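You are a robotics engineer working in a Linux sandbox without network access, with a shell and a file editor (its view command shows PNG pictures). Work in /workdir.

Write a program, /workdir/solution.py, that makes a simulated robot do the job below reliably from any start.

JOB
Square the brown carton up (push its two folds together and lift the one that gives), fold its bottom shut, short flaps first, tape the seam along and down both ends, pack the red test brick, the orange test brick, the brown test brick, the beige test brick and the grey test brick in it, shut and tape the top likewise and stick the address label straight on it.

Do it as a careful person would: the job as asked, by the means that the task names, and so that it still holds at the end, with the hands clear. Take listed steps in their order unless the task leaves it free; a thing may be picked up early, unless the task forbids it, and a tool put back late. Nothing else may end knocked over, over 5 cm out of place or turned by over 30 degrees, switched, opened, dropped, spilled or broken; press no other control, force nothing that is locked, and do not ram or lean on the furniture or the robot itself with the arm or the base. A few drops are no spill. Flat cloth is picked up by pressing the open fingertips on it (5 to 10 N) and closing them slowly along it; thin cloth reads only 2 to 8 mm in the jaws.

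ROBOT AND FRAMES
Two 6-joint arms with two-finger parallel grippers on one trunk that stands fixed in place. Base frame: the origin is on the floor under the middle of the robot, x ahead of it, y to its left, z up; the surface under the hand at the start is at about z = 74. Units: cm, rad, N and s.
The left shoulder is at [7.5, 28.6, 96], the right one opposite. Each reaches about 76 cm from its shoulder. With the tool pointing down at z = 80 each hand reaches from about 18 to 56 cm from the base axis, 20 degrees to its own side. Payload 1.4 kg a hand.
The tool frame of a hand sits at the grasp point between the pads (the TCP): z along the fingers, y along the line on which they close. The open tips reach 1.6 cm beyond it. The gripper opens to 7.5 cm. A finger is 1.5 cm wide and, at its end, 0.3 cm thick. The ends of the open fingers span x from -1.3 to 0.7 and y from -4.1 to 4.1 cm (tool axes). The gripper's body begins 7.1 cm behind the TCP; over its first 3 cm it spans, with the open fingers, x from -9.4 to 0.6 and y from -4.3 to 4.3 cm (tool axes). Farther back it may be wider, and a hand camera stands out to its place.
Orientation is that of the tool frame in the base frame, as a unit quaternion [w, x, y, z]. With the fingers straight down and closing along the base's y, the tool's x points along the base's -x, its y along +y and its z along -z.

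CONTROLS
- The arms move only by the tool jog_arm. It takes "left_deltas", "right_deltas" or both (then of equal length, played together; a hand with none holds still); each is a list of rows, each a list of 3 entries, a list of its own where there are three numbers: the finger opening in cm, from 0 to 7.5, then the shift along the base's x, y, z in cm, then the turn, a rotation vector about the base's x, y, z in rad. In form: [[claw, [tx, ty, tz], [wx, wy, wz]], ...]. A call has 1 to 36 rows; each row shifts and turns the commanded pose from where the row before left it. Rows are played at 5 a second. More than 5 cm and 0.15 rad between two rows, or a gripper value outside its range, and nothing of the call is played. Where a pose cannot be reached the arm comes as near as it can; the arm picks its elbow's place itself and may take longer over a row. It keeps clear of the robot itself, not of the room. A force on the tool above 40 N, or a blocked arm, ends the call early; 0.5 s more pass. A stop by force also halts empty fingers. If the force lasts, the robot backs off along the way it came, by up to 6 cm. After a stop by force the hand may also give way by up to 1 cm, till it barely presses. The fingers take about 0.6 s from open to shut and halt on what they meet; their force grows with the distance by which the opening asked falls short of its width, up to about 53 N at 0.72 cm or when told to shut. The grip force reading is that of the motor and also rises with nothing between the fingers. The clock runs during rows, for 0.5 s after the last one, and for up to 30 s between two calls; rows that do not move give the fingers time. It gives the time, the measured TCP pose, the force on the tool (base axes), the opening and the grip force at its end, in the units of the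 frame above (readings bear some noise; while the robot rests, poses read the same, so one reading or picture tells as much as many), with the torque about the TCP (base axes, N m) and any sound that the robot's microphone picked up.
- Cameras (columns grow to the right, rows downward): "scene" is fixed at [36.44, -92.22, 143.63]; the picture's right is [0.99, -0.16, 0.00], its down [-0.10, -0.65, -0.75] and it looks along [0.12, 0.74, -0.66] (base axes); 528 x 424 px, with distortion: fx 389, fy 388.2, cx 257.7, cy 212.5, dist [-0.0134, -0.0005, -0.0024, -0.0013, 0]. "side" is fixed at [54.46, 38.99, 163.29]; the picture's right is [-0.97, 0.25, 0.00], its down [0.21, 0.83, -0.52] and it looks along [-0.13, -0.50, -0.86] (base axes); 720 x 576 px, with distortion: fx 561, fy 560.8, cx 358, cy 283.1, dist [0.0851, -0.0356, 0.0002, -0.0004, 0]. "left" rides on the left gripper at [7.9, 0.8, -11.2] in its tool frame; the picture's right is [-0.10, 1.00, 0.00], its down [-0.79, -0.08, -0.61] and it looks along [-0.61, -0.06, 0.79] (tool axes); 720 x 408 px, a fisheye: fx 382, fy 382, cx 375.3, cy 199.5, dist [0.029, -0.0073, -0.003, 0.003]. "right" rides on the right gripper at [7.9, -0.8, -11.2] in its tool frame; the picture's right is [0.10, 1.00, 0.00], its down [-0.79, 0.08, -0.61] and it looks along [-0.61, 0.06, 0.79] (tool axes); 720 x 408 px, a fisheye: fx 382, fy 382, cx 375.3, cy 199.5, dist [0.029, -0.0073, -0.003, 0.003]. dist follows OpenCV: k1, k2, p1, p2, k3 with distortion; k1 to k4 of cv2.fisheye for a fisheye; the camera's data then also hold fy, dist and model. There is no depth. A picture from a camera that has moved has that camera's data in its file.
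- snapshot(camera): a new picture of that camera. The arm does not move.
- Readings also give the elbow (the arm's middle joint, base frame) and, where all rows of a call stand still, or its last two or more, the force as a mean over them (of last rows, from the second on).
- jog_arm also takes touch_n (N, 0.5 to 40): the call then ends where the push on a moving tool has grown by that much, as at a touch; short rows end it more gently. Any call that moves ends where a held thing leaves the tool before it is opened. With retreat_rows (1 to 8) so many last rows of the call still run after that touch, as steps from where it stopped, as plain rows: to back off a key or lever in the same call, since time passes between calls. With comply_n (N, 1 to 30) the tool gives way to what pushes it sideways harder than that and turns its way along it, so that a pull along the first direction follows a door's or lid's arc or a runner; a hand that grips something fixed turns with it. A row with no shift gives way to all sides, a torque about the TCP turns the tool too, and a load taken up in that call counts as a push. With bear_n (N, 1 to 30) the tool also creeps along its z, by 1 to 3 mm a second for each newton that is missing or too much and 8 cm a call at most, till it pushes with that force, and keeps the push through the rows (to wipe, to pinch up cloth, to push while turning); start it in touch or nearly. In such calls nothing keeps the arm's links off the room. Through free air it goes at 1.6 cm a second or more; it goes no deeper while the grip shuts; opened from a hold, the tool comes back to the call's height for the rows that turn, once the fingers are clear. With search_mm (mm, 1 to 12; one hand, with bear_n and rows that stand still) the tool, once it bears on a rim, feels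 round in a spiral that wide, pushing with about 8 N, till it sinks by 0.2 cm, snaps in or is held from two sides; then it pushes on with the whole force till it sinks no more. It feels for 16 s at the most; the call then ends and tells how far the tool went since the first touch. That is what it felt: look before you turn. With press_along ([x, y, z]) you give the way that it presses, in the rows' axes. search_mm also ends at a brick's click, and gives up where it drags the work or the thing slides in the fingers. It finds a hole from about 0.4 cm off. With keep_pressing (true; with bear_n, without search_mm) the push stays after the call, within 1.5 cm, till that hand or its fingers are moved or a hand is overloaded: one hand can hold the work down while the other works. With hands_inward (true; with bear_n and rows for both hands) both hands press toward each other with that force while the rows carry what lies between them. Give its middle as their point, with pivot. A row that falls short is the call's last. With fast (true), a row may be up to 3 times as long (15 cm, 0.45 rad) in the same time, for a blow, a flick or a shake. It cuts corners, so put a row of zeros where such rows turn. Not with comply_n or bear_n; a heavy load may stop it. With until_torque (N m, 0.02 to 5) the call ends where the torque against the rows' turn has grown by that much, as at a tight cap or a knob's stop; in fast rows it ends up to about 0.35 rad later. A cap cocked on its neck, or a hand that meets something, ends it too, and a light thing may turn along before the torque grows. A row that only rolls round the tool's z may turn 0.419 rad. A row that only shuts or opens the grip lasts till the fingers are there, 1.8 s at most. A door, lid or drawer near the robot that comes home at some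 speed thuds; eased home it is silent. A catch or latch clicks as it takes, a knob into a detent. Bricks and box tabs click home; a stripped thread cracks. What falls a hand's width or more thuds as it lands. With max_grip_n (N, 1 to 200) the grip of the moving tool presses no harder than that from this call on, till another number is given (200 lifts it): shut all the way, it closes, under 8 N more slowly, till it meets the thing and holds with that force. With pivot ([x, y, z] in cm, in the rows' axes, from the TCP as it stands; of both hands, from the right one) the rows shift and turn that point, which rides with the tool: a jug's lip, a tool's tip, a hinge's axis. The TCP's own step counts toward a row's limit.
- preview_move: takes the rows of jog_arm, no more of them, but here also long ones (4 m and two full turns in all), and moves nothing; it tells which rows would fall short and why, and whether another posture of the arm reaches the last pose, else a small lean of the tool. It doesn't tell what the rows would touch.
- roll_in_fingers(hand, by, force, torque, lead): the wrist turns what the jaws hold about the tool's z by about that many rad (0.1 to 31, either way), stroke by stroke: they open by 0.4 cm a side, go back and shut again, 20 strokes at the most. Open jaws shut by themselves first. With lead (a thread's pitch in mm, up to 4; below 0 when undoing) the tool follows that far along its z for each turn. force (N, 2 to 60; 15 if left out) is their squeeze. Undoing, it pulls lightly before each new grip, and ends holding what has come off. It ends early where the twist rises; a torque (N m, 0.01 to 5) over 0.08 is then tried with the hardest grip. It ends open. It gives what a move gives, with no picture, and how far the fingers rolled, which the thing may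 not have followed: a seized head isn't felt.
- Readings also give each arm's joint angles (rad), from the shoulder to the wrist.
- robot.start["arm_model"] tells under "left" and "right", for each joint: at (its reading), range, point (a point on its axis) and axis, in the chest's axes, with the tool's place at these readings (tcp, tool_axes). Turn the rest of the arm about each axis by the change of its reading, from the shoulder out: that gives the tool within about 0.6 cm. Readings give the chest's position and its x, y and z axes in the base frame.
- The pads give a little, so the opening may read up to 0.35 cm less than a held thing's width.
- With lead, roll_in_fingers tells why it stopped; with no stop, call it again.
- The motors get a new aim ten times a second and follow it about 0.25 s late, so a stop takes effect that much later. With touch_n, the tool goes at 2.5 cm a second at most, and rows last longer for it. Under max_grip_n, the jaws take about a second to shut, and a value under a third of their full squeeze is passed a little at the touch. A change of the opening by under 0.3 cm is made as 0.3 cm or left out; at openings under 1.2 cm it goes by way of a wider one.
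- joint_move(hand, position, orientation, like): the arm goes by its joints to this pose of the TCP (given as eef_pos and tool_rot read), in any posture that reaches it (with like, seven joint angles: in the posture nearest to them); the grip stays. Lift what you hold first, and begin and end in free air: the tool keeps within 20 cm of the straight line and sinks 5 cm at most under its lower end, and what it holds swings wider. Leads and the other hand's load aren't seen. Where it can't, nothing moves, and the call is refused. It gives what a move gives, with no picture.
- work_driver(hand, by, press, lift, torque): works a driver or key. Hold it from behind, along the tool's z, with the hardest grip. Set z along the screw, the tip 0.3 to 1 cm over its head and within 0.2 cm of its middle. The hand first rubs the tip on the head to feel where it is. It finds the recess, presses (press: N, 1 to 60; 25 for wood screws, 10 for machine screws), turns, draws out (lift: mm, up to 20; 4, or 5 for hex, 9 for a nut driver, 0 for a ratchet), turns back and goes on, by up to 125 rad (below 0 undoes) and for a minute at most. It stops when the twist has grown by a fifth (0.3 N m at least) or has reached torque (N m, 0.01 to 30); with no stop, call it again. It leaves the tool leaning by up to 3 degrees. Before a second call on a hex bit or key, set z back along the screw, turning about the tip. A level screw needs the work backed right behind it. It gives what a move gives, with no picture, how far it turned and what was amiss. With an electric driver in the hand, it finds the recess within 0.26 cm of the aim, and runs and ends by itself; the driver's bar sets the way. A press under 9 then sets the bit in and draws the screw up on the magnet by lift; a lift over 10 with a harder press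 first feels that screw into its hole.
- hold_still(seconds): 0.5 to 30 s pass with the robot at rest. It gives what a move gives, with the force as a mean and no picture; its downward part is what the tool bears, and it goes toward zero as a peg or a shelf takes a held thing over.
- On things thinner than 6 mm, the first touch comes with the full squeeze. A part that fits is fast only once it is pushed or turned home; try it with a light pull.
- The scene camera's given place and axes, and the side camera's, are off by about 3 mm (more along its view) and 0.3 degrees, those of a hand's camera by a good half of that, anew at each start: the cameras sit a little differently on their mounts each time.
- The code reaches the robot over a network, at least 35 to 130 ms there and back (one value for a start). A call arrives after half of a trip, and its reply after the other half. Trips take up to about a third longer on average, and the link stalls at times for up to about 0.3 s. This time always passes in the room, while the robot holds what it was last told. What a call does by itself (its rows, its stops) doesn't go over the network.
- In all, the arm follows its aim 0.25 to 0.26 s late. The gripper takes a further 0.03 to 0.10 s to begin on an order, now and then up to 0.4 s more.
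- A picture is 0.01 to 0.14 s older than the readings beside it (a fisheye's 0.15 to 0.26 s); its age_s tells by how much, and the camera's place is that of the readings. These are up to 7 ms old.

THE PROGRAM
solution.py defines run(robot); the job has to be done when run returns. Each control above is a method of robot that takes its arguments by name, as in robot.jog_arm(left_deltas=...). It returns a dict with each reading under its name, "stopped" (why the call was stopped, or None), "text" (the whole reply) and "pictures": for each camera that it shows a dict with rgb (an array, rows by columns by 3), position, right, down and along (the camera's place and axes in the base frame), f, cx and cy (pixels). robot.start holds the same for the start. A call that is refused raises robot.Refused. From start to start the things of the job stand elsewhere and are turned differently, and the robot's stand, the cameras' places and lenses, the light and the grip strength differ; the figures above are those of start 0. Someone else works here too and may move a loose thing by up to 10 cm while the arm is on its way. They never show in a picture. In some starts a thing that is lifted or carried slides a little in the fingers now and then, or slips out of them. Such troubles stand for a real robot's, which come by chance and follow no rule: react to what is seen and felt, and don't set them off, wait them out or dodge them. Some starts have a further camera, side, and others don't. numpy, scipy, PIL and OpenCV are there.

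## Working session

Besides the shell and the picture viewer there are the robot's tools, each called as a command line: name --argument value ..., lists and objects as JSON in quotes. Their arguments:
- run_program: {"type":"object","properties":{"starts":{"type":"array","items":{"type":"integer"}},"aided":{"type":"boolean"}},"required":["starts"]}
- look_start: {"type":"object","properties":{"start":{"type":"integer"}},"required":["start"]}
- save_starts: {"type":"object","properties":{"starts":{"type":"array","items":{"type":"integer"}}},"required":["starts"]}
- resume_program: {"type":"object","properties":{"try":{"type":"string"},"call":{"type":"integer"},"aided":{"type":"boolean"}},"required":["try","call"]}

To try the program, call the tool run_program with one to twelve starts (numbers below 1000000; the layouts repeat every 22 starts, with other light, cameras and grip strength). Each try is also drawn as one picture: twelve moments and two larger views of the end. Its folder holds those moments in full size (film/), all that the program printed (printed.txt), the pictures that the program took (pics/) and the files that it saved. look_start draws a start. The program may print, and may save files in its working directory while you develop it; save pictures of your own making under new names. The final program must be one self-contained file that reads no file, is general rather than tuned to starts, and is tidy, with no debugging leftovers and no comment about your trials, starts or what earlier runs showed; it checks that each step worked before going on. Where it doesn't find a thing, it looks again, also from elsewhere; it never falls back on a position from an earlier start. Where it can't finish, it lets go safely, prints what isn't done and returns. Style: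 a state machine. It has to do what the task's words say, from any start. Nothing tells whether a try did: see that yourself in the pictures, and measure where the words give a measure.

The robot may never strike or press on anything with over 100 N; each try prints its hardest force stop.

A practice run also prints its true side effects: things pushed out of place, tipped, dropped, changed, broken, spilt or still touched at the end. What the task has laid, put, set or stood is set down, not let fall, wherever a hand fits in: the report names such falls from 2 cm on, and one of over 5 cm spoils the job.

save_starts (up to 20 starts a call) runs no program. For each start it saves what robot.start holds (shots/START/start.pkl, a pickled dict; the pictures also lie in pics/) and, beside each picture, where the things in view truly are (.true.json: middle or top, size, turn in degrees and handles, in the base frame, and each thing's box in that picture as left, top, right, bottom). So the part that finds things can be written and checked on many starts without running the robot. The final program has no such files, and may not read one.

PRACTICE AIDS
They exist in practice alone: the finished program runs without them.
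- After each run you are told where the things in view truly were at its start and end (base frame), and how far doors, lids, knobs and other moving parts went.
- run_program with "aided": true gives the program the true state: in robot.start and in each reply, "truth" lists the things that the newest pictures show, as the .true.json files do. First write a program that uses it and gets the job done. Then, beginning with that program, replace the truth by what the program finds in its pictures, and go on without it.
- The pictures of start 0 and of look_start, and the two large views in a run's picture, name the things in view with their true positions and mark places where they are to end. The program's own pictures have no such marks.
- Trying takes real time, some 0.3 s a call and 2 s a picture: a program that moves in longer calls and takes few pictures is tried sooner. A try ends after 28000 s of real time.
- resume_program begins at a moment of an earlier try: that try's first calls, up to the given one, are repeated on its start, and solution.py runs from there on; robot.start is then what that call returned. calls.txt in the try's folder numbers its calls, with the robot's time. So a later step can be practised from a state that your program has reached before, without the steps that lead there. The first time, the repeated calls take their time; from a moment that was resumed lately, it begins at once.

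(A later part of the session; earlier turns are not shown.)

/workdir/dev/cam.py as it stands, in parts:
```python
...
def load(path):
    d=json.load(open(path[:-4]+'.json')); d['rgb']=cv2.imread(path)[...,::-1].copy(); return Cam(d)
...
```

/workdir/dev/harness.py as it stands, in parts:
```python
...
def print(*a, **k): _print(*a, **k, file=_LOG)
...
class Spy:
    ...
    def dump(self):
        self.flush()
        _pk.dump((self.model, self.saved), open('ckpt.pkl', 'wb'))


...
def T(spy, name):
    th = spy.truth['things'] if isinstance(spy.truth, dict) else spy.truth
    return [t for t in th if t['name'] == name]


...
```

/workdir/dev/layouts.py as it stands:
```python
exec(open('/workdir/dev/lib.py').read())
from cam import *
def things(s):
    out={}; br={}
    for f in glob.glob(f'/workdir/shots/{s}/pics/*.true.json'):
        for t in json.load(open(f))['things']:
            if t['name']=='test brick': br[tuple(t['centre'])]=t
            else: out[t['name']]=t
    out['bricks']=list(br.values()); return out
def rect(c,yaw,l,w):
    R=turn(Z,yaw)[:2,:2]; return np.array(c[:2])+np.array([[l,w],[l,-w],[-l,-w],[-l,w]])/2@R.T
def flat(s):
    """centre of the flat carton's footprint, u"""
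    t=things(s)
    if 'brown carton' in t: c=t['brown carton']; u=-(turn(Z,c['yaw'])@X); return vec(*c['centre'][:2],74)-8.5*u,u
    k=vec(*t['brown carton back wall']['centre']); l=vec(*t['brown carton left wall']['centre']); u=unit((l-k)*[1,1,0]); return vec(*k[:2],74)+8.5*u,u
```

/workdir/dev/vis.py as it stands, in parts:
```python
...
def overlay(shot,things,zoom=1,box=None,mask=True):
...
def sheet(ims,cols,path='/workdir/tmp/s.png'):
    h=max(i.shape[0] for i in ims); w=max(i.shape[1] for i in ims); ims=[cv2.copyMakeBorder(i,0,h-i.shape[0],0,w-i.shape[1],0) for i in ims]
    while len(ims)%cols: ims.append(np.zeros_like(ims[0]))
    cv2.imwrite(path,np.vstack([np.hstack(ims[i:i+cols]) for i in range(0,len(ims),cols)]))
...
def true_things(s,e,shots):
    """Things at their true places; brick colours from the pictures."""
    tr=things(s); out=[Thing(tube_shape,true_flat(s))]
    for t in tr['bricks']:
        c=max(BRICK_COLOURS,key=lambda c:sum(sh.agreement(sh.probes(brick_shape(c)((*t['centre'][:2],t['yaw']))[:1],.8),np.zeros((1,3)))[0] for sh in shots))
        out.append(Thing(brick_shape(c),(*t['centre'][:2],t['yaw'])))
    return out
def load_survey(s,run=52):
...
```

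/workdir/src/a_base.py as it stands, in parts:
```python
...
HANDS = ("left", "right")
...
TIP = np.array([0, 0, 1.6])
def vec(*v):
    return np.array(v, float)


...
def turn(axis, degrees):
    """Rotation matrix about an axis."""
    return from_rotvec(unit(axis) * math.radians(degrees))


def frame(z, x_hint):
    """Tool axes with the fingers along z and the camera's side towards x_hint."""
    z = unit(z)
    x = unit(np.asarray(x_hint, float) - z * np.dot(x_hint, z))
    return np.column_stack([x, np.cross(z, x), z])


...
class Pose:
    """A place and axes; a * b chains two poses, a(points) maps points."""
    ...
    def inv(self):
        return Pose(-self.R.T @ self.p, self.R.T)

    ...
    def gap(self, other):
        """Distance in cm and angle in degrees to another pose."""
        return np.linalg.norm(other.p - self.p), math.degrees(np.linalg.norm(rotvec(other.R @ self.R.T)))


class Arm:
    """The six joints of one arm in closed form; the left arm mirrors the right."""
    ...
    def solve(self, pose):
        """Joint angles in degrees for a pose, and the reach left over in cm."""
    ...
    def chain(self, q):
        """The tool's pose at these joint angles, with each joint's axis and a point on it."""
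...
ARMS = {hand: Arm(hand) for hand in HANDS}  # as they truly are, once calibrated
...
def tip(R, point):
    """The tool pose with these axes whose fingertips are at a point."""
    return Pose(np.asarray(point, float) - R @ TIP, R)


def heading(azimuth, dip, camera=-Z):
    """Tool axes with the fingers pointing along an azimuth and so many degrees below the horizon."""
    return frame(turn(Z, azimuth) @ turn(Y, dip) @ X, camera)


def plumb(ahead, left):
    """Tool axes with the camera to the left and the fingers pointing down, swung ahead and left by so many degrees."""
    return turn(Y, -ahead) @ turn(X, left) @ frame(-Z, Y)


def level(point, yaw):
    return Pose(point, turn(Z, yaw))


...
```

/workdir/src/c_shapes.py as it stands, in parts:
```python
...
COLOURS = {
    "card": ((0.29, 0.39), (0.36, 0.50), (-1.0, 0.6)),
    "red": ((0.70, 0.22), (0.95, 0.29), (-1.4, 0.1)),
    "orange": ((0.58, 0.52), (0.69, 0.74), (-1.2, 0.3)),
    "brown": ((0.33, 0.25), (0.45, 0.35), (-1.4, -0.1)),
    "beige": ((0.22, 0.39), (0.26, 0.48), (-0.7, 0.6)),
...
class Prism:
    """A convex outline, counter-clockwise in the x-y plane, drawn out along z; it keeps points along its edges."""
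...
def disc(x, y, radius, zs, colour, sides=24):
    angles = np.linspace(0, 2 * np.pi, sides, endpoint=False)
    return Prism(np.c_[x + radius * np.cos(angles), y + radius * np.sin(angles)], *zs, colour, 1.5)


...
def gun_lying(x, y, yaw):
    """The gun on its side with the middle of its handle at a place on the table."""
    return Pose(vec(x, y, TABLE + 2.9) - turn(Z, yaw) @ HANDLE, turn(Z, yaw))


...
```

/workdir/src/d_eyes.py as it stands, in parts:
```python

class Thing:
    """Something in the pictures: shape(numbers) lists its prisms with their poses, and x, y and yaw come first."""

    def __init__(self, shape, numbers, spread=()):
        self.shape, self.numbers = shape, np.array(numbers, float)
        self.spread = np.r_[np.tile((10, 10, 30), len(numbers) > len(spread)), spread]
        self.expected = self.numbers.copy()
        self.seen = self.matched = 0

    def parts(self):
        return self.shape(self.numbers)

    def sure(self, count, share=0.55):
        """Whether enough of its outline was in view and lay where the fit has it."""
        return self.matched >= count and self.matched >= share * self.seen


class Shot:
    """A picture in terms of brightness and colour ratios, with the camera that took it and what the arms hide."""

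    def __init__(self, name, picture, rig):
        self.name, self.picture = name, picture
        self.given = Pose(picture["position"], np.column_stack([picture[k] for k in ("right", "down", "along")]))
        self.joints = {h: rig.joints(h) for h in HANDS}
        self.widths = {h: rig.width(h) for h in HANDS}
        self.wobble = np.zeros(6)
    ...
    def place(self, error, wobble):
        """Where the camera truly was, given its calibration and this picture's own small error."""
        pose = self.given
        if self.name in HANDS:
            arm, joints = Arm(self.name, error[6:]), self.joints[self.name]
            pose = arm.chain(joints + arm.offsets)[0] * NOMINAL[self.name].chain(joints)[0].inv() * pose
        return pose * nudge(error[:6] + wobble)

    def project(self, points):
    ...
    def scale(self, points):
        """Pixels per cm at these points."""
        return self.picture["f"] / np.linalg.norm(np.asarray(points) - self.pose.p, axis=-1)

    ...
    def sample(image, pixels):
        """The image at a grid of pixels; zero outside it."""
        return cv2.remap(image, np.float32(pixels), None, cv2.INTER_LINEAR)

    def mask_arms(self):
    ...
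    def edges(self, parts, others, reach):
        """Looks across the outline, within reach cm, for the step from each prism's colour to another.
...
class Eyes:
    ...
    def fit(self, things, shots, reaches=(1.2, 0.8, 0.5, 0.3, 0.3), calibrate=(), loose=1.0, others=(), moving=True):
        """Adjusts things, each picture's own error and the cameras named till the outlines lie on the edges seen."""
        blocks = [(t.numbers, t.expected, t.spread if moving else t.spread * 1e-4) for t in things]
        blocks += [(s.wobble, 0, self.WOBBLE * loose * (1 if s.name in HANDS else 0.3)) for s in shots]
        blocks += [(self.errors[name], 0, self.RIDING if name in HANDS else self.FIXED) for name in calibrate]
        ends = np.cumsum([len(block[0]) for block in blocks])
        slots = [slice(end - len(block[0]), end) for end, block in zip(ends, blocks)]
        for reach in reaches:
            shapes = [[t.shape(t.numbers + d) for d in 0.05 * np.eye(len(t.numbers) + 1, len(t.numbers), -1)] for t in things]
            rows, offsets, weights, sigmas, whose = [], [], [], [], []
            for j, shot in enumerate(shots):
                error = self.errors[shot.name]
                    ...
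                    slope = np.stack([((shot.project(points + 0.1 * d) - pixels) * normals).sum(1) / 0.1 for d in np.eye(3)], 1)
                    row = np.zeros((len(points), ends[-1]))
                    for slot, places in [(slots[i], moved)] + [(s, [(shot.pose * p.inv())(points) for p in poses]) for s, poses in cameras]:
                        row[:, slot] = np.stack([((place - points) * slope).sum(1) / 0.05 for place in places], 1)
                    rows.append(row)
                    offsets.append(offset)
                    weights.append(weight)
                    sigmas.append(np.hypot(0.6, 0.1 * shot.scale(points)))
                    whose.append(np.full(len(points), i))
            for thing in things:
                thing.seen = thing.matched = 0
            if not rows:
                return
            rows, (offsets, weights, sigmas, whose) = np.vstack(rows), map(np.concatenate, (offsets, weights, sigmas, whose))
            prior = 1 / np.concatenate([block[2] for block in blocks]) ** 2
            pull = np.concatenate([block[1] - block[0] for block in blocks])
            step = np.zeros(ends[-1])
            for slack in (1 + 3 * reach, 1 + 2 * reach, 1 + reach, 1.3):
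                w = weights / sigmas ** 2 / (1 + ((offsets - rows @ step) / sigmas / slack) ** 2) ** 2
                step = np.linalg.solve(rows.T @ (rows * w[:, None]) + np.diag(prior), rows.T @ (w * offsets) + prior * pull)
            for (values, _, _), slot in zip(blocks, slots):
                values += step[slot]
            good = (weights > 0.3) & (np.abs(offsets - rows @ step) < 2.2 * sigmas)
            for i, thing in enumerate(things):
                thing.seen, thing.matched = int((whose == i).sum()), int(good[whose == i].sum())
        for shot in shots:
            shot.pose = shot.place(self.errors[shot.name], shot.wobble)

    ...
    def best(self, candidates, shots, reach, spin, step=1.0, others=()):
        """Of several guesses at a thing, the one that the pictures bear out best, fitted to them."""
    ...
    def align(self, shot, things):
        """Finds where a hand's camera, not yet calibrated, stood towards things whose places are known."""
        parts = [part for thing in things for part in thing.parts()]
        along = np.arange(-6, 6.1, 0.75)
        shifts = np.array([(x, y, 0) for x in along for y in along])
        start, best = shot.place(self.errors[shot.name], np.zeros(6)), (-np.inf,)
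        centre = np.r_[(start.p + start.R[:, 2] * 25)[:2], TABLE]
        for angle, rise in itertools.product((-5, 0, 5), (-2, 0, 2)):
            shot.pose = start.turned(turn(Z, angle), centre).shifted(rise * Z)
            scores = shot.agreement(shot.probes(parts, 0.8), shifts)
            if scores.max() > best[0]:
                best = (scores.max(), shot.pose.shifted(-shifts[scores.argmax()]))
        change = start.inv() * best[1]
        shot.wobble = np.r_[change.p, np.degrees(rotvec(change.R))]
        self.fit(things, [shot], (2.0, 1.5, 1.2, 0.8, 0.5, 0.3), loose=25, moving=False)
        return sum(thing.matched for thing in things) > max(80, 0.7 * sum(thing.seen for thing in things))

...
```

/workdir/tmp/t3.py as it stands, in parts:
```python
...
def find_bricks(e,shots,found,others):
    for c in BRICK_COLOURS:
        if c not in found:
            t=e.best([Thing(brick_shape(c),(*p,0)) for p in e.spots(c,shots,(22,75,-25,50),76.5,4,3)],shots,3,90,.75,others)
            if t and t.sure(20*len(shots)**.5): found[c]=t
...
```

View /workdir/tmp/s.png

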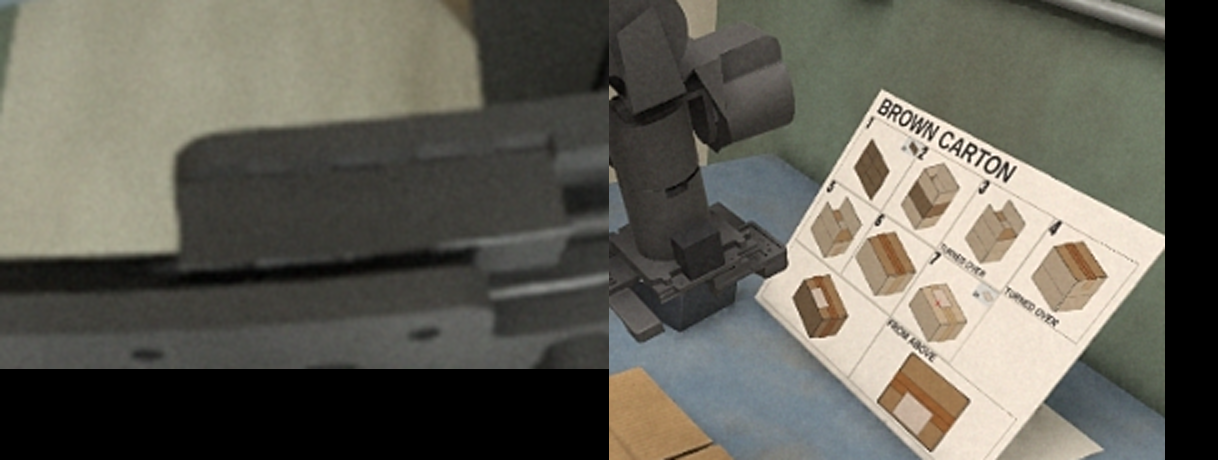

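```bash
cd /workdir && cat > tmp/t4.py <<'E'
exec(open('/workdir/tmp/t3.py').read().split("if __name__")[0])
s=46
e,shots,tr=load_survey(s); shots=[x for x in shots if x.name!='side']; sc=[x for x in shots if x.name=='scene']
tube=e.best([Thing(flat_shape,(45,-17,10))],sc[-2:],21,32,1.5); B={}; find_bricks(e,sc[:4],B,tube.parts()); TH=[tube,*B.values()]
g=[t for t in tr if 'gun' in t['name']]; G=Thing(gun_shape,vec(*g[0]['handles'][0][:2],g[0]['yaw']))
for k,x in enumerate(shots):
    if x.name in HANDS:
        ok=e.align(x,TH); print(k,x.name,ok,[(t.matched,t.seen) for t in TH],x.wobble.round(1))
sheet([overlay(shots[9],[G],3,(325,285,528,424),False),overlay(shots[5],[G]+TH,2,(250,10,650,240),False)],2)
E
python3 tmp/t4.py
```

```text
1 right True [(60, 119), (18, 48), (84, 84), (84, 84), (75, 84), (67, 71)] [ 0.2  0.4 -0.8  0.9 -0.1 -0.3]
2 left True [(60, 89), (4, 20), (68, 69), (84, 84), (77, 84), (34, 84)] [ 1.3  1.5 -0.8  6.   2.5  4.4]
4 left True [(62, 106), (59, 84), (70, 72), (62, 70), (75, 84), (22, 66)] [ 1.7  1.7  0.   8.8 -0.6  3.1]
5 right False [(67, 68), (0, 0), (0, 0), (0, 0), (0, 0), (0, 0)] [-0.3  0.1  0.  -0.3  1.5 -2. ]
7 left False [(39, 136), (65, 84), (37, 41), (54, 63), (63, 84), (39, 71)] [ 0.5 -0.2 -0.8  2.4 -5.5 -2.2]
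8 right False [(60, 64), (0, 0), (0, 0), (0, 0), (0, 0), (0, 0)] [-0.7 -0.  -0.2  0.1  2.  -2. ]
10 left True [(0, 0), (5, 5), (54, 55), (45, 46), (57, 80), (81, 84)] [-0.  -0.9  1.4 -2.3  4.3  8.9]
11 right False [(57, 91), (2, 18), (14, 17), (50, 53), (0, 1), (0, 8)] [ 0.1 -0.6 -1.2 -0.4  0.5 -1.5]
13 left True [(144, 147), (19, 57), (0, 0), (0, 0), (0, 0), (0, 0)] [-1.1 -1.1 -1.   6.1  0.1 -4.3]
14 right True [(62, 77), (58, 75), (0, 0), (30, 31), (25, 36), (43, 57)] [-0.3  0.2 -0.4  0.6  0.6 -0.7]
```

View /workdir/tmp/s.png

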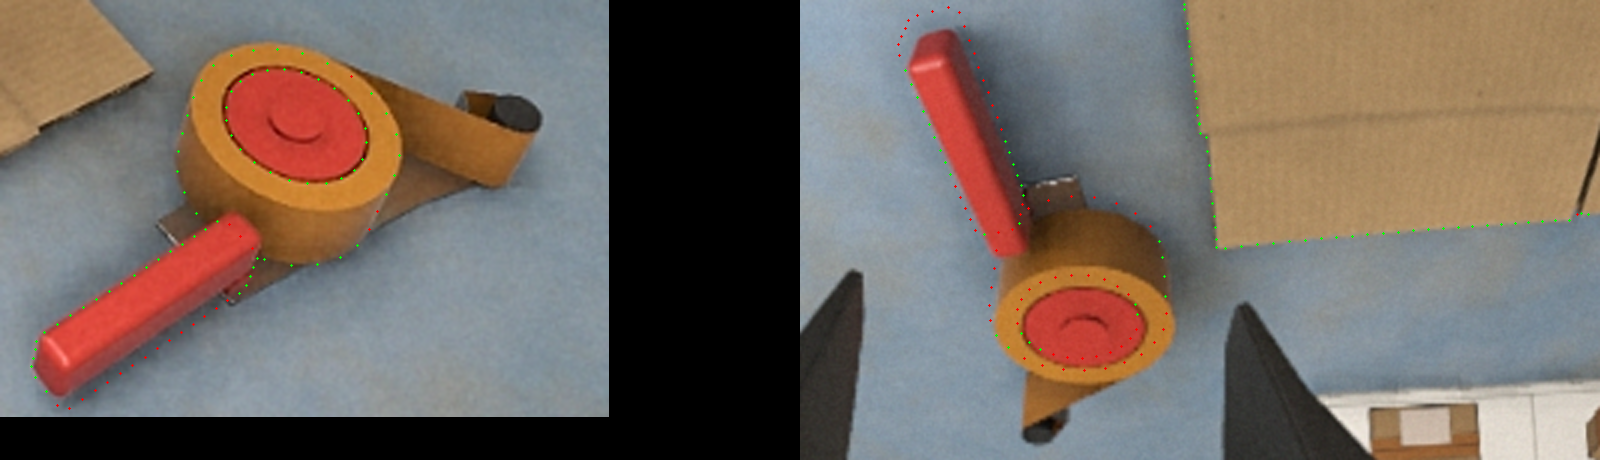

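```bash
cd /workdir && python3 - <<'E'
import re
p='src/d_eyes.py'; s=open(p).read()
s=s.replace("self.WOBBLE * loose * (1 if s.name in HANDS else 0.3))","self.WOBBLE * (loose if s.name in HANDS else 0.3))")
s=s.replace("whose.append(np.full(len(points), i))","whose.append(np.full((len(points), 2), (i, j)))")
s=s.replace("""            for thing in things:
                thing.seen = thing.matched = 0
""","""            for item in (*things, *shots):
                item.seen = item.matched = 0
""")
s=s.replace("""            for i, thing in enumerate(things):
                thing.seen, thing.matched = int((whose == i).sum()), int(good[whose == i].sum())
""","""            for column, items in zip(whose.T, (things, shots)):
                for i, item in enumerate(items):
                    item.seen, item.matched = int((column == i).sum()), int(good[column == i].sum())
""")
s=s.replace('''class Thing:
    """Something in the pictures: shape(numbers) lists its prisms with their poses, and x, y and yaw come first."""
''','''class Fitted:
    """Counts the outline points that the latest fit had in view, and those that lay on an edge."""

    seen = matched = 0

    def sure(self, count, share=0.55):
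        return self.matched >= count and self.matched >= share * self.seen


class Thing(Fitted):
    """Something in the pictures: shape(numbers) lists its prisms with their poses, and x, y and yaw come first."""
''')
s=s.replace("        self.seen = self.matched = 0\n\n    def parts","\n    def parts")
s=s.replace('''
    def sure(self, count, share=0.55):
        """Whether enough of its outline was in view and lay where the fit has it."""
        return self.matched >= count and self.matched >= share * self.seen

''','\n')
s=s.replace("class Shot:","class Shot(Fitted):")
i=s.index("        self.fit(things, [shot], (2.0")
s=s[:i]+'''        self.fit(things, [shot], (2.0, 1.5, 1.2, 0.8), loose=25, moving=False)

    def calibrate(self, things, shots):
        """Works out the errors of the cameras and arms from pictures of things that the fixed cameras have found."""
        for shot in shots:
            if shot.name in HANDS:
                self.align(shot, things)
        self.fit(things, shots, (1.0, 0.6, 0.4), loose=25)
        good = [shot for shot in shots if shot.name not in HANDS or shot.sure(60, 0.6)]
        self.fit(things, good, (0.5, 0.5), calibrate=tuple(self.errors))
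        for shot in shots:
            shot.wobble[:] = 0
        self.fit(things, shots, (1.0, 0.6, 0.4, 0.3), calibrate=tuple(self.errors))
        for hand in HANDS:
            self.rig.calibrate(hand, self.errors[hand][6:])
        for shot in shots:
            shot.mask_arms()
        return all(sum(shot.name == hand and shot.sure(60, 0.65) for shot in shots) >= 3 for hand in HANDS)
'''
open(p,'w').write(s)
E
sed -i '/^    if len(sys.argv)==2:/,$d' tmp/t3.py; cat >> tmp/t3.py <<'E'
    print('   ',' '.join('%s%d/%d'%(x.name[0],x.matched,x.seen) for x in shots),'scene',e.errors['scene'])
    pickle.dump((e.errors,[x.wobble for x in shots]),open(f'/workdir/tmp/cal{s}.pkl','wb'))
E
python3 tmp/t3.py 46 50 51 56 60 49 55
```

```text
46 tube 0.38/0.4(307/310) | red0.72/0.5(297/303) ora0.95/1.1(233/255) bro0.73/1.5(291/299) bei0.69/0.3(166/256) gre0.49/1.0(231/289) | gun 6.65/29.8(96/158) label 0.55/-0.7(48/51)
46 tube 0.19/0.2(1613/1678) | red0.41/0.3(654/685) ora0.64/0.3(549/567) bro0.45/0.4(709/734) bei0.53/-0.8(567/665) gre0.42/0.0(619/730) | gun 6.65/29.8(96/158) label 0.55/-0.7(48/51)
    True t 3 9 L [-0.2  0.4  0.1  7.   2.3 -1.9 -0.1  1.1 -0.1] R [ 0.9 -0.  -0.3  0.1  0.8  0.1 -0.2  0.2 -0.1] wob [0.14 0.26 0.18 0.3  0.46 0.3 ]
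    s426/461 r471/479 l412/427 s408/461 l470/478 r66/67 s477/522 l401/484 r62/65 s474/508 l255/270 r176/197 s163/164 l200/203 r250/273 scene [0.14 0.18 0.02 0.06 0.06 0.09]
50 tube 0.21/0.3(232/242) | red0.49/1.1(59/70) ora0.67/0.3(68/88) bro0.49/-1.0(80/86) gre0.90/0.6(172/210) | gun 0.38/-0.6(142/178) label 0.90/-0.1(91/92)
50 tube 0.87/-0.0(1560/1619) | red1.08/0.3(577/604) ora1.32/0.1(623/657) bro1.07/-0.5(600/619) gre1.33/0.2(663/753) | gun 0.38/-0.6(142/178) label 0.90/-0.1(91/92)
    True t 3 8 L [-0.2  0.7 -0.3 -5.7 -0.9 -1.1 -0.   0.7  0.4] R [-0.1  0.2 -0.1  1.8 -0.1  4.4  0.2  0.5 -0.1] wob [0.12 0.19 0.15 0.35 0.23 0.36]
    s326/354 r410/414 l310/317 s166/189 l444/447 r85/91 s251/268 l398/432 r56/57 s120/145 l200/203 r279/305 s461/478 l157/162 r360/390 scene [ 0.12  0.19  0.05  0.59 -0.3   0.41]
51 tube 0.57/-0.5(317/333) | red0.84/-0.9(269/289) ora1.12/-1.4(267/287) bro0.93/-0.3(331/336) bei0.85/-0.8(254/291) gre1.21/-0.0(292/336) | gun 0.62/-1.6(128/140) label 1.10/-0.5(92/92)
51 tube 0.86/-0.7(1750/1820) | red1.18/-0.7(799/844) ora1.46/-1.3(641/670) bro1.11/-0.4(754/797) bei1.43/-0.8(727/802) gre1.36/0.2(718/833) | gun 0.62/-1.6(128/140) label 1.10/-0.5(92/92)
    True t 3 9 L [ 0.1  0.4 -0.1  1.1 -0.2  2.3  0.3  1.3  0.1] R [-0.7  0.  -0.   5.  -1.3  0.2  0.3  0.1  0.1] wob [0.1  0.25 0.11 0.32 0.29 0.28]
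    s506/537 r405/419 l435/449 s559/588 l448/463 r75/84 s480/520 l324/365 r54/54 s471/512 l334/351 r265/333 s532/562 l118/122 r383/407 scene [ 0.3   0.39  0.42  0.98 -0.3   0.34]
56 tube 0.01/-0.5(260/282) | red0.18/-2.2(336/336) ora0.26/-1.5(296/303) bro0.15/-3.2(334/336) bei0.29/0.3(176/269) | gun 0.31/-0.2(122/162) label 0.71/-0.6(47/51)
56 tube 0.81/-0.7(1602/1664) | red1.16/-1.5(665/680) ora1.37/-1.1(681/717) bro1.07/-1.4(700/710) bei1.54/-0.4(518/650) | gun 0.31/-0.2(122/162) label 0.71/-0.6(47/51)
    True t 4 8 L [ 2.2  0.  -0.3 -2.6 -0.5  1.9  0.8  0.8  0.4] R [-0.5  0.3  0.   0.7 -0.4 -1.9  0.2  0.4  0.1] wob [0.2  0.2  0.19 0.35 0.41 0.63]
    s422/453 r395/404 l391/402 s396/430 l202/207 r77/77 s466/502 l331/354 r72/74 s417/458 l153/155 r261/300 s141/156 l202/207 r240/242 scene [-0.11 -0.37  0.37  0.17 -0.    0.2 ]
60 tube 0.38/0.6(293/294) | red2.04/0.2(231/263) ora1.44/1.5(227/244) bro1.26/1.3(279/283) bei1.52/1.4(185/288) gre1.50/-0.3(211/300) | gun 8.44/36.6(90/150) label 1.37/0.1(41/41)
60 tube 0.19/0.4(1654/1737) | red0.32/-0.3(544/589) ora0.15/0.1(634/660) bro0.12/0.7(716/733) bei0.24/-0.2(572/683) gre0.17/0.0(668/786) | gun 8.44/36.6(90/150) label 1.37/0.1(41/41)
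    True t 3 10 L [-0.3  0.3  0.   2.6 -1.7 -0.5 -0.2  0.6  0.1] R [ 0.1  0.2 -0.1 -5.6  2.1 -3.   0.   0.5 -0.1] wob [0.13 0.24 0.24 0.26 0.35 0.22]
    s451/507 r548/561 l494/505 s339/406 l407/417 r65/67 s479/543 l388/435 r72/73 s459/514 l248/256 r204/218 s216/219 l192/216 r226/251 scene [ 0.14  0.35 -0.23 -0.21  0.01  0.3 ]
49 tube 0.91/-0.2(235/251) | red1.59/0.3(62/68) ora1.84/0.4(202/248) bro1.53/-0.0(80/92) bei1.75/0.7(131/164) gre1.48/-0.3(82/87) | gun 0.92/-0.6(110/144) label 1.66/-1.9(76/84)
49 tube 0.39/-0.5(1468/1549) | red0.68/-0.3(540/561) ora0.72/-1.0(697/808) bro0.55/0.1(656/679) bei0.81/-0.4(719/770) gre0.53/-0.1(599/639) | gun 0.92/-0.6(110/144) label 1.66/-1.9(76/84)
    True t 4 9 L [ 0.4  0.5 -0.1  2.  -1.  -1.  -0.   1.3  0.2] R [-0.4  0.3  0.2  1.6  1.8 -3.7  0.2  0.  -0.2] wob [0.11 0.1  0.19 0.4  0.35 0.24]
    s398/419 r410/430 l342/354 s228/269 l507/514 r190/197 s213/233 l410/439 r60/62 s197/239 l171/172 r278/341 s531/560 l299/318 r445/459 scene [ 0.21  0.54 -0.09 -0.12 -0.19  0.39]
55 tube 0.38/-0.4(263/266) | red0.43/0.3(214/220) ora0.47/0.8(196/200) bro0.37/0.1(252/252) bei0.55/1.3(130/165) gre0.40/0.2(270/319) | gun 5.20/22.6(92/100) label 0.31/0.7(92/92)
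55 tube 0.64/-0.9(1537/1612) | red0.96/-0.2(737/749) ora1.13/-0.2(736/741) bro1.00/-1.2(725/742) bei1.25/0.7(444/531) gre1.08/-0.3(633/781) | gun 5.20/22.6(92/100) label 0.31/0.7(92/92)
    True t 3 9 L [ 0.3  0.2 -0.3 -0.9 -0.1 -2.6  0.5  0.9  0.2] R [-0.2  0.  -0.1 -2.9 -0.5  0.9  0.1  0.9 -0.2] wob [0.26 0.38 0.18 0.28 0.32 0.28]
    s428/449 r353/368 l327/335 s469/522 l519/547 r70/73 s181/193 l370/410 r58/59 s481/501 l327/339 r192/229 s544/577 l146/164 r347/390 scene [0.12 0.04 0.45 0.3  0.2  0.38]
```

```bash
cd /workdir && cat > tmp/t5.py <<'E'
exec(open('/workdir/tmp/t3.py').read().split("if __name__")[0])
import copy
W={'left':[tip(heading(-60,20),(46,-14,99)),tip(heading(-100,40),(42,-18,92)),tip(frame(-Z,-X),(45,15,75)),tip(heading(0,15,-Y),(58,5,81))],
   'right':[tip(plumb(18,-20),(48,-32,93)),tip(heading(40,45),(38,-30,97)),tip(frame(-Z,-X),(38,-60,76)),tip(heading(110,10),(48,-45,105))]}
out={}
for s in (46,50,51,56,60,49,55):
    e,shots,tr=load_survey(s); allshots=shots; shots=[x for x in shots if x.name!='side']
    er,wb=pickle.load(open(f'/workdir/tmp/cal{s}.pkl','rb')); e.errors=copy.deepcopy(er)
    for x,w in zip(shots,wb): x.wobble=w.copy(); x.pose=x.place(e.errors[x.name],x.wobble)
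    for h in HANDS: ARMS[h].calibrate(e.errors[h][6:])
    for x in shots: x.mask_arms()
    TH=true_things(s%22,e,shots); true=np.array([t.numbers[:2] for t in TH])
    e.fit(TH,shots,(1.5,1,.5,.3),calibrate=()); est=np.array([t.numbers[:2] for t in TH]); estn=[t.numbers.copy() for t in TH]
    f=lambda g:(true@turn(Z,g[2])[:2,:2].T+g[:2]-est).ravel(); g=least_squares(f,np.zeros(3)).x; G=level((g[0],g[1],0),g[2])
    TH=true_things(s%22,e,shots); goal=[t.numbers.copy() for t in TH]
    for a in (.3,.6,1):
        for t,n0,n1 in zip(TH,estn,goal): t.numbers=n0+a*(n1-n0); t.expected=t.numbers.copy()
        e.fit(TH,allshots,(.8,.5),calibrate=tuple(e.errors),moving=False)
    e.fit(TH,allshots,(.3,.3),calibrate=tuple(e.errors),moving=False)
    print(s,'things resid',np.abs(f(g)).max().round(2),'shift',(est-true).mean(0),'yaw %.1f'%g[2],'L',e.errors['left'][6:].round(1),'R',e.errors['right'][6:].round(1),'sc',e.errors['scene'].round(1))
    for h in HANDS:
        A,B=Arm(h,e.errors[h][6:]),Arm(h,er[h][6:]); r=[]
        for P in W[h]:
            q=A.solve(P)[0]-A.offsets; Q=G.inv()*B.chain(q+B.offsets)[0]; r.append('%s %.1f'%((Q(TIP)-P(TIP)).round(1),Q.gap(P)[1]))
        print('    ',h,' '.join(r))
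    pickle.dump((e.errors,[x.wobble for x in allshots]),open(f'/workdir/tmp/tcal{s}.pkl','wb'))
E
python3 tmp/t5.py
```

```text
46 things resid 0.25 shift [0.04 0.44] yaw -0.1 L [ 0.2 -0.2  0.2  7.   2.5 -1.4 -0.2  0.6 -0.2] R [ 0.2  0.1 -0.1 -0.3  0.6 -0.5 -0.2  0.1 -0.2] sc [ 0.   0.  -0.1 -0.1  0.2  0.1]
     left [ 0.4  0.  -0.1] 0.6 [ 0.4  0.  -0.1] 0.3 [-0.1  0.1  0.1] 0.6 [ 0.   0.2 -0.1] 0.8
     right [ 0.2 -0.2  0.1] 0.3 [ 0.1 -0.3  0.1] 0.5 [ 0.6 -0.3  0.1] 0.3 [-10.9   6.8  -3.7] 1.1
50 things resid 0.26 shift [0.33 1.11] yaw -0.3 L [-0.6 -0.1 -0.1 -5.2 -0.8 -1.3 -0.1 -0.7  0.1] R [ 0.9 -0.  -0.6  2.2  0.6  5.5 -0.1 -0.1 -0.1] sc [-0.1  0.4 -0.5  0.3 -0.1  0.1]
     left [-0.4  0.1  0.2] 0.3 [-0.5  0.2  0.1] 0.3 [-0.5  0.2  0.2] 0.2 [-0.6  0.3  0.3] 0.3
     right [ 0.  -0.5 -0.2] 0.9 [ 0.2 -0.4  0. ] 0.5 [-0.2 -0.3 -0.1] 0.8 [-9.7  6.  -3.6] 1.5
51 things resid 0.29 shift [0.51 1.13] yaw -0.5 L [ 0.6 -0.4 -0.2  1.7  0.1  3.3 -0.1  0.1 -0.1] R [-0.  -0.1 -0.2  5.1 -0.9  0.5  0.  -0.6  0. ] sc [ 0.4  0.2  0.1  0.5 -0.5 -0.2]
     left [0.5 0.1 0. ] 0.9 [ 0.6 -0.  -0.1] 0.3 [-0.2  0.2  0.1] 0.5 [-0.1  0.4 -0. ] 1.2
     right [-0.  -0.5 -0. ] 0.4 [ 0.  -0.4  0.1] 0.3 [-0.1 -0.4 -0. ] 0.4 [-9.2  5.7 -3.4] 0.6
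56 things resid 0.27 shift [0.68 1.03] yaw -0.6 L [ 2.4 -0.8 -0.6 -1.7 -0.3  2.8  0.3 -0.4  0.3] R [ 0.7 -0.  -0.3  1.1  0.1 -1.3 -0.2 -0.2  0.2] sc [ 0.3 -0.2 -0.1 -0.  -0.2 -0.4]
     left [0.2 0.2 0.1] 0.8 [ 0.3  0.  -0. ] 0.5 [-0.4  0.3  0. ] 0.4 [-0.4  0.5  0.1] 1.0
     right [-0.1 -0.5 -0.2] 0.5 [ 0.  -0.4  0. ] 0.3 [-0.4 -0.4 -0.2] 0.5 [-10.3   6.2  -3.7] 1.2
60 things resid 0.26 shift [-0.02  0.13] yaw -0.2 L [-0.4 -0.   0.   2.8 -1.5 -0.6 -0.2  0.3 -0.1] R [ 0.8 -0.1 -0.3 -5.3  2.4 -2.2 -0.   0.7 -0.2] sc [-0.1  0.1 -0.1 -0.3  0.2  0.2]
     left [0.  0.2 0.1] 0.2 [0.  0.2 0.1] 0.3 [-0.1  0.2  0.1] 0.3 [-0.1  0.2  0.1] 0.2
     right [ 0.1 -0.3  0. ] 0.7 [ 0.2 -0.3  0.1] 0.4 [-0.1 -0.3  0. ] 0.6 [-12.3   7.6  -4. ] 0.9
49 things resid 0.17 shift [0.2  0.57] yaw -0.5 L [-0.1 -0.  -0.   2.4 -0.9 -0.9 -0.3  0.4  0.1] R [ 0.1  0.1  0.2  1.7  2.  -3.6  0.2 -0.4 -0.2] sc [ 0.6  0.5 -0.2 -0.3 -0.3 -0.1]
     left [-0.1  0.1  0.1] 0.1 [-0.1  0.1 -0. ] 0.1 [-0.2  0.2  0. ] 0.2 [-0.3  0.2  0.1] 0.2
     right [ 0.  -0.3 -0. ] 0.3 [ 0.  -0.3  0. ] 0.2 [-0.  -0.3 -0. ] 0.2 [-10.3   6.7  -3.7] 0.2
55 things resid 0.31 shift [0.57 0.83] yaw -0.3 L [-0.1 -0.6 -0.1 -0.6  0.  -2.4 -0.1  0.   0.2] R [ 0.5 -0.2 -0.4 -2.6 -0.1  1.2 -0.1  0.4 -0.1] sc [ 0.3 -0.3  0.1 -0.2  0.  -0.1]
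     left [-0.1 -0.1  0. ] 0.3 [-0.1 -0.1 -0.1] 0.2 [-0.2  0.  -0. ] 0.3 [-0.2  0.  -0. ] 0.3
     right [-0.2 -0.5 -0.1] 0.4 [-0.2 -0.4  0. ] 0.2 [-0.4 -0.4 -0.1] 0.4 [-11.6   6.7  -4. ] 0.8
```

```bash
cd /workdir && cat >> dev/vis.py <<'E'
def true_survey(s):
    e,shots,tr=load_survey(s); e.errors,wb=pickle.load(open(f'/workdir/tmp/tcal{s}.pkl','rb'))
    for h in HANDS: ARMS[h].calibrate(e.errors[h][6:])
    for x,w in zip(shots,wb): x.wobble=w.copy(); x.pose=x.place(e.errors[x.name],x.wobble); x.mask_arms()
    return e,shots,tr
E
cat > tmp/t6.py <<'E'
exec(open('/workdir/dev/vis.py').read())
class Warp:
    "pose-like: scales a unit prism"
ims=[]
for s in (46,50,51,56,60,49,55):
    e,shots,tr=true_survey(s); g=[t for t in tr if 'gun' in t['name']]
    if not g: continue
    n=vec(*g[0]['handles'][0][:2],g[0]['yaw']); G=gun_lying(*n); print(s,n,g[0].get('size'),g[0]['centre'])
    T_=Thing(gun_shape,n); e.fit([T_],shots,(.8,.5,.3)); print('   fit',T_.numbers-n,T_.matched,T_.seen)
    if s in (46,56):
        for x in shots:
            c=x.project(G((-15,4,0))); sc=x.scale(G((-15,4,0)))
            if x.name in ('right','side') and 30<c[0]<690 and 30<c[1]<330 and len(ims)<8 and x.sample(x.free,c[None,None])[0,0]>.9:
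                r=int(17*sc); b=(max(0,int(c[0])-r),max(0,int(c[1])-r),int(c[0])+r,int(c[1])+r); ims.append(overlay(x,[T_],380/2/r,b,False))
sheet(ims,4)
E
python3 tmp/t6.py
```

```text
46 [ 44.2 -59.    7. ] [30.7, 12.5, 5.8] [53.3, -56.1, 76.9]
   fit [ 0.22 -0.28  0.25] 854 1119
50 [ 51.5 -63.8  13. ] [30.7, 12.5, 5.8] [60.2, -60.1, 76.9]
   fit [ 0.09 -0.31 -0.68] 833 1144
51 [ 44.1 -51.   12. ] [30.7, 12.5, 5.8] [52.9, -47.4, 76.9]
   fit [ 0.35  0.09 -1.68] 841 1146
56 [ 37.1 -66.5  26. ] [30.7, 12.5, 5.8] [44.7, -60.8, 76.9]
   fit [ 0.24 -0.21  0.33] 731 992
60 [ 40.8 -61.1  -5. ] [30.7, 12.5, 5.8] [50.2, -60.2, 76.9]
   fit [ 0.06 -0.13 -1.98] 747 1038
49 [ 44.5 -71.9  10. ] [30.7, 12.5, 5.8] [53.4, -68.6, 76.9]
   fit [ 0.26 -0.25 -0.09] 693 960
55 [ 49.7 -67.7  16. ] [30.7, 12.5, 5.8] [58.2, -63.4, 76.9]
   fit [ 0.22  0.18 -1.88] 680 902
```

View /workdir/tmp/s.png

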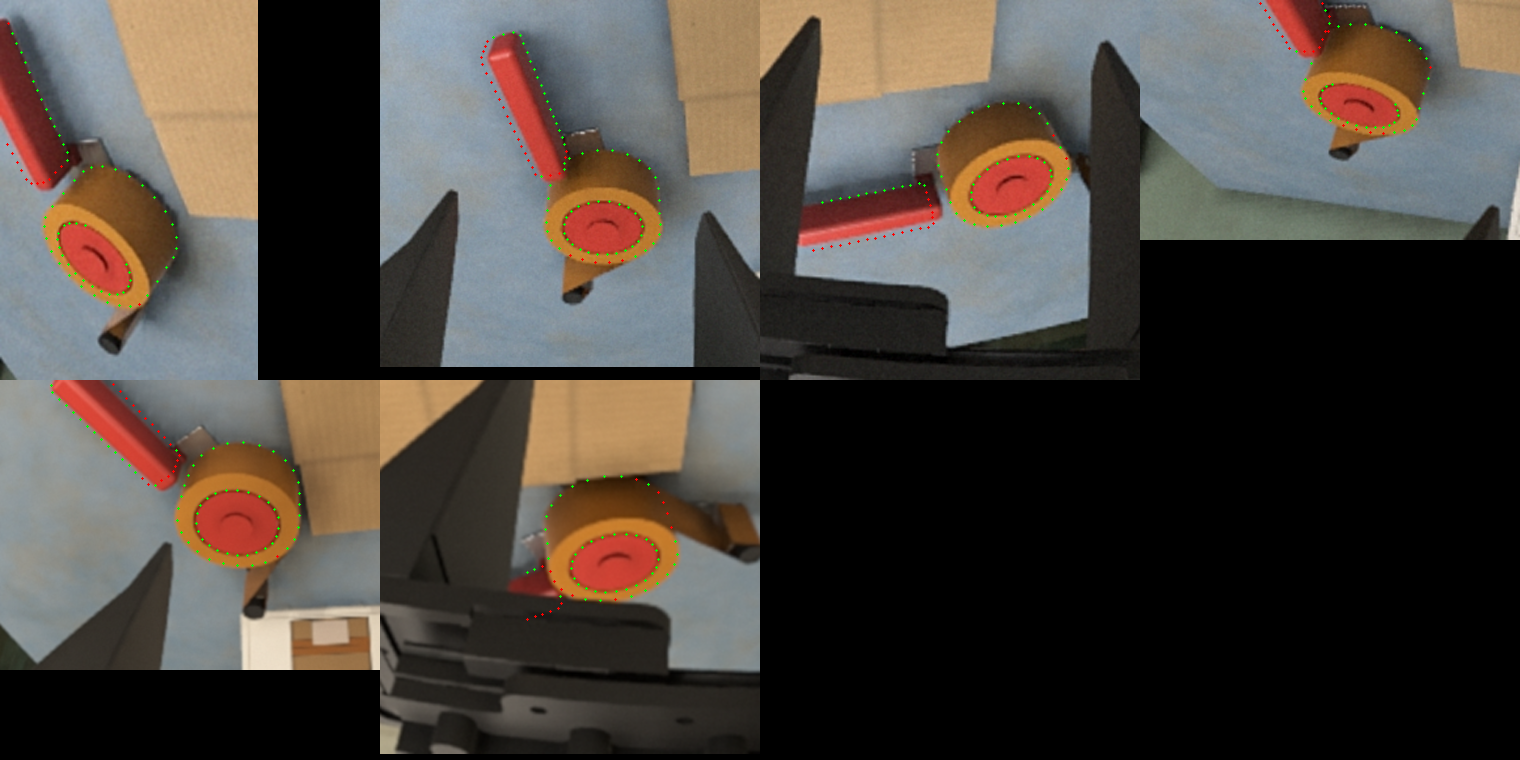

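```bash
cd /workdir && cat > tmp/t6.py <<'E'
exec(open('/workdir/dev/vis.py').read())
D=[]
for s in (46,50,51,56,60,49,55):
    e,shots,tr=true_survey(s); g=[t for t in tr if 'gun' in t['name']]
    D.append((gun_lying(*g[0]['handles'][0][:2],g[0]['yaw']),[x for x in shots if x.name!='left']))
COLOURS['black']=(None,None,(-9,-.7))
def parts(p):
    x0,x1,y,a,b,c,cx,cy,r,z0,z1,hr,hz,rx,ry,rr,rz=p
    sec=[(a,c-b),(a,b-c),(a-c,b),(c-a,b),(-a,b-c),(-a,c-b),(c-a,-b),(a-c,-b)]
    return [(Pose((0,y,0),frame(X,Y)),Prism(sec,x0,x1,'plastic')),(Pose(),disc(cx,cy,r,(z0,z1),'tape')),(Pose(),disc(cx,cy,hr,(z1,hz),'plastic')),(Pose(),disc(rx,ry,rr,(rz-.1,rz),'black',12))]
p=vec(-29.3,-16.8,3.2,1.1,1.5,.4,-10.5,6.1,5.3,-2.4,2.4,3.6,2.7,0,0,1.2,2.6)
for reach in (.8,.6,.4,.3,.3):
    base=parts(p); A=[];b=[];W=[]
    for G,shots in D:
        P=[(G*q,pr) for q,pr in base]
        for x in shots:
            f=x.edges(P,[],reach)
            if f is None: continue
            owner,local,n,off,w=f; sc=x.scale(G.p+(G.R@vec(-15,4,0)))
            # signed distance of the seen edge's ray from each prism, by support planes
            pts=np.array([P[o][0](l) for o,l in zip(owner,local)]); pix=x.project(pts)
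            sl=np.stack([((x.project(pts+.1*d)-pix)*n).sum(1)/.1 for d in np.eye(3)],1); N=sl/np.linalg.norm(sl,axis=1)[:,None]
            def support(pp):
                q=parts(pp); C=[(G*a)(pr.corners) for a,pr in q]; return np.array([(C[o]@m).max() for o,m in zip(owner,N)])
            s0=support(p); A.append(np.stack([(support(p+.02*d)-s0)/.02 for d in np.eye(len(p))],1)); b.append(off/np.linalg.norm(sl,axis=1)); W.append(w*min(1,sc/10)**2)
    A=np.vstack(A); b=np.concatenate(b); W=np.concatenate(W); d=np.zeros(len(p))
    for _ in range(4):
        w=W/(1+((b-A@d)/.2)**2)**2; d=np.linalg.solve(A.T@(A*w[:,None])+np.eye(len(p))*.5,A.T@(w*b))
    p+=d; p[5]=np.clip(p[5],.1,.9); print(p,np.median(np.abs(b-A@d)).round(3))
E
time python3 tmp/t6.py
```

```text
[-29.1  -16.51   3.06   1.03   1.62   0.32 -10.38   5.8    5.33  -2.32   2.53   3.61   2.51   0.12  -0.08   1.25   2.58] 0.098
[-29.1  -16.47   3.07   1.03   1.62   0.32 -10.36   5.76   5.35  -2.31   2.53   3.59   2.45   0.13  -0.11   1.25   2.59] 0.093
[-29.1  -16.46   3.07   1.03   1.62   0.32 -10.35   5.76   5.35  -2.32   2.55   3.6    2.39   0.12  -0.13   1.24   2.6 ] 0.091
[-29.1  -16.46   3.07   1.03   1.62   0.32 -10.35   5.76   5.34  -2.33   2.58   3.62   2.34   0.12  -0.13   1.23   2.61] 0.09
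[-29.1  -16.46   3.07   1.03   1.62   0.32 -10.33   5.77   5.34  -2.33   2.55   3.64   2.27   0.11  -0.13   1.23   2.62] 0.089
real	0m48.919s
user	0m48.960s
sys	0m0.632s
```

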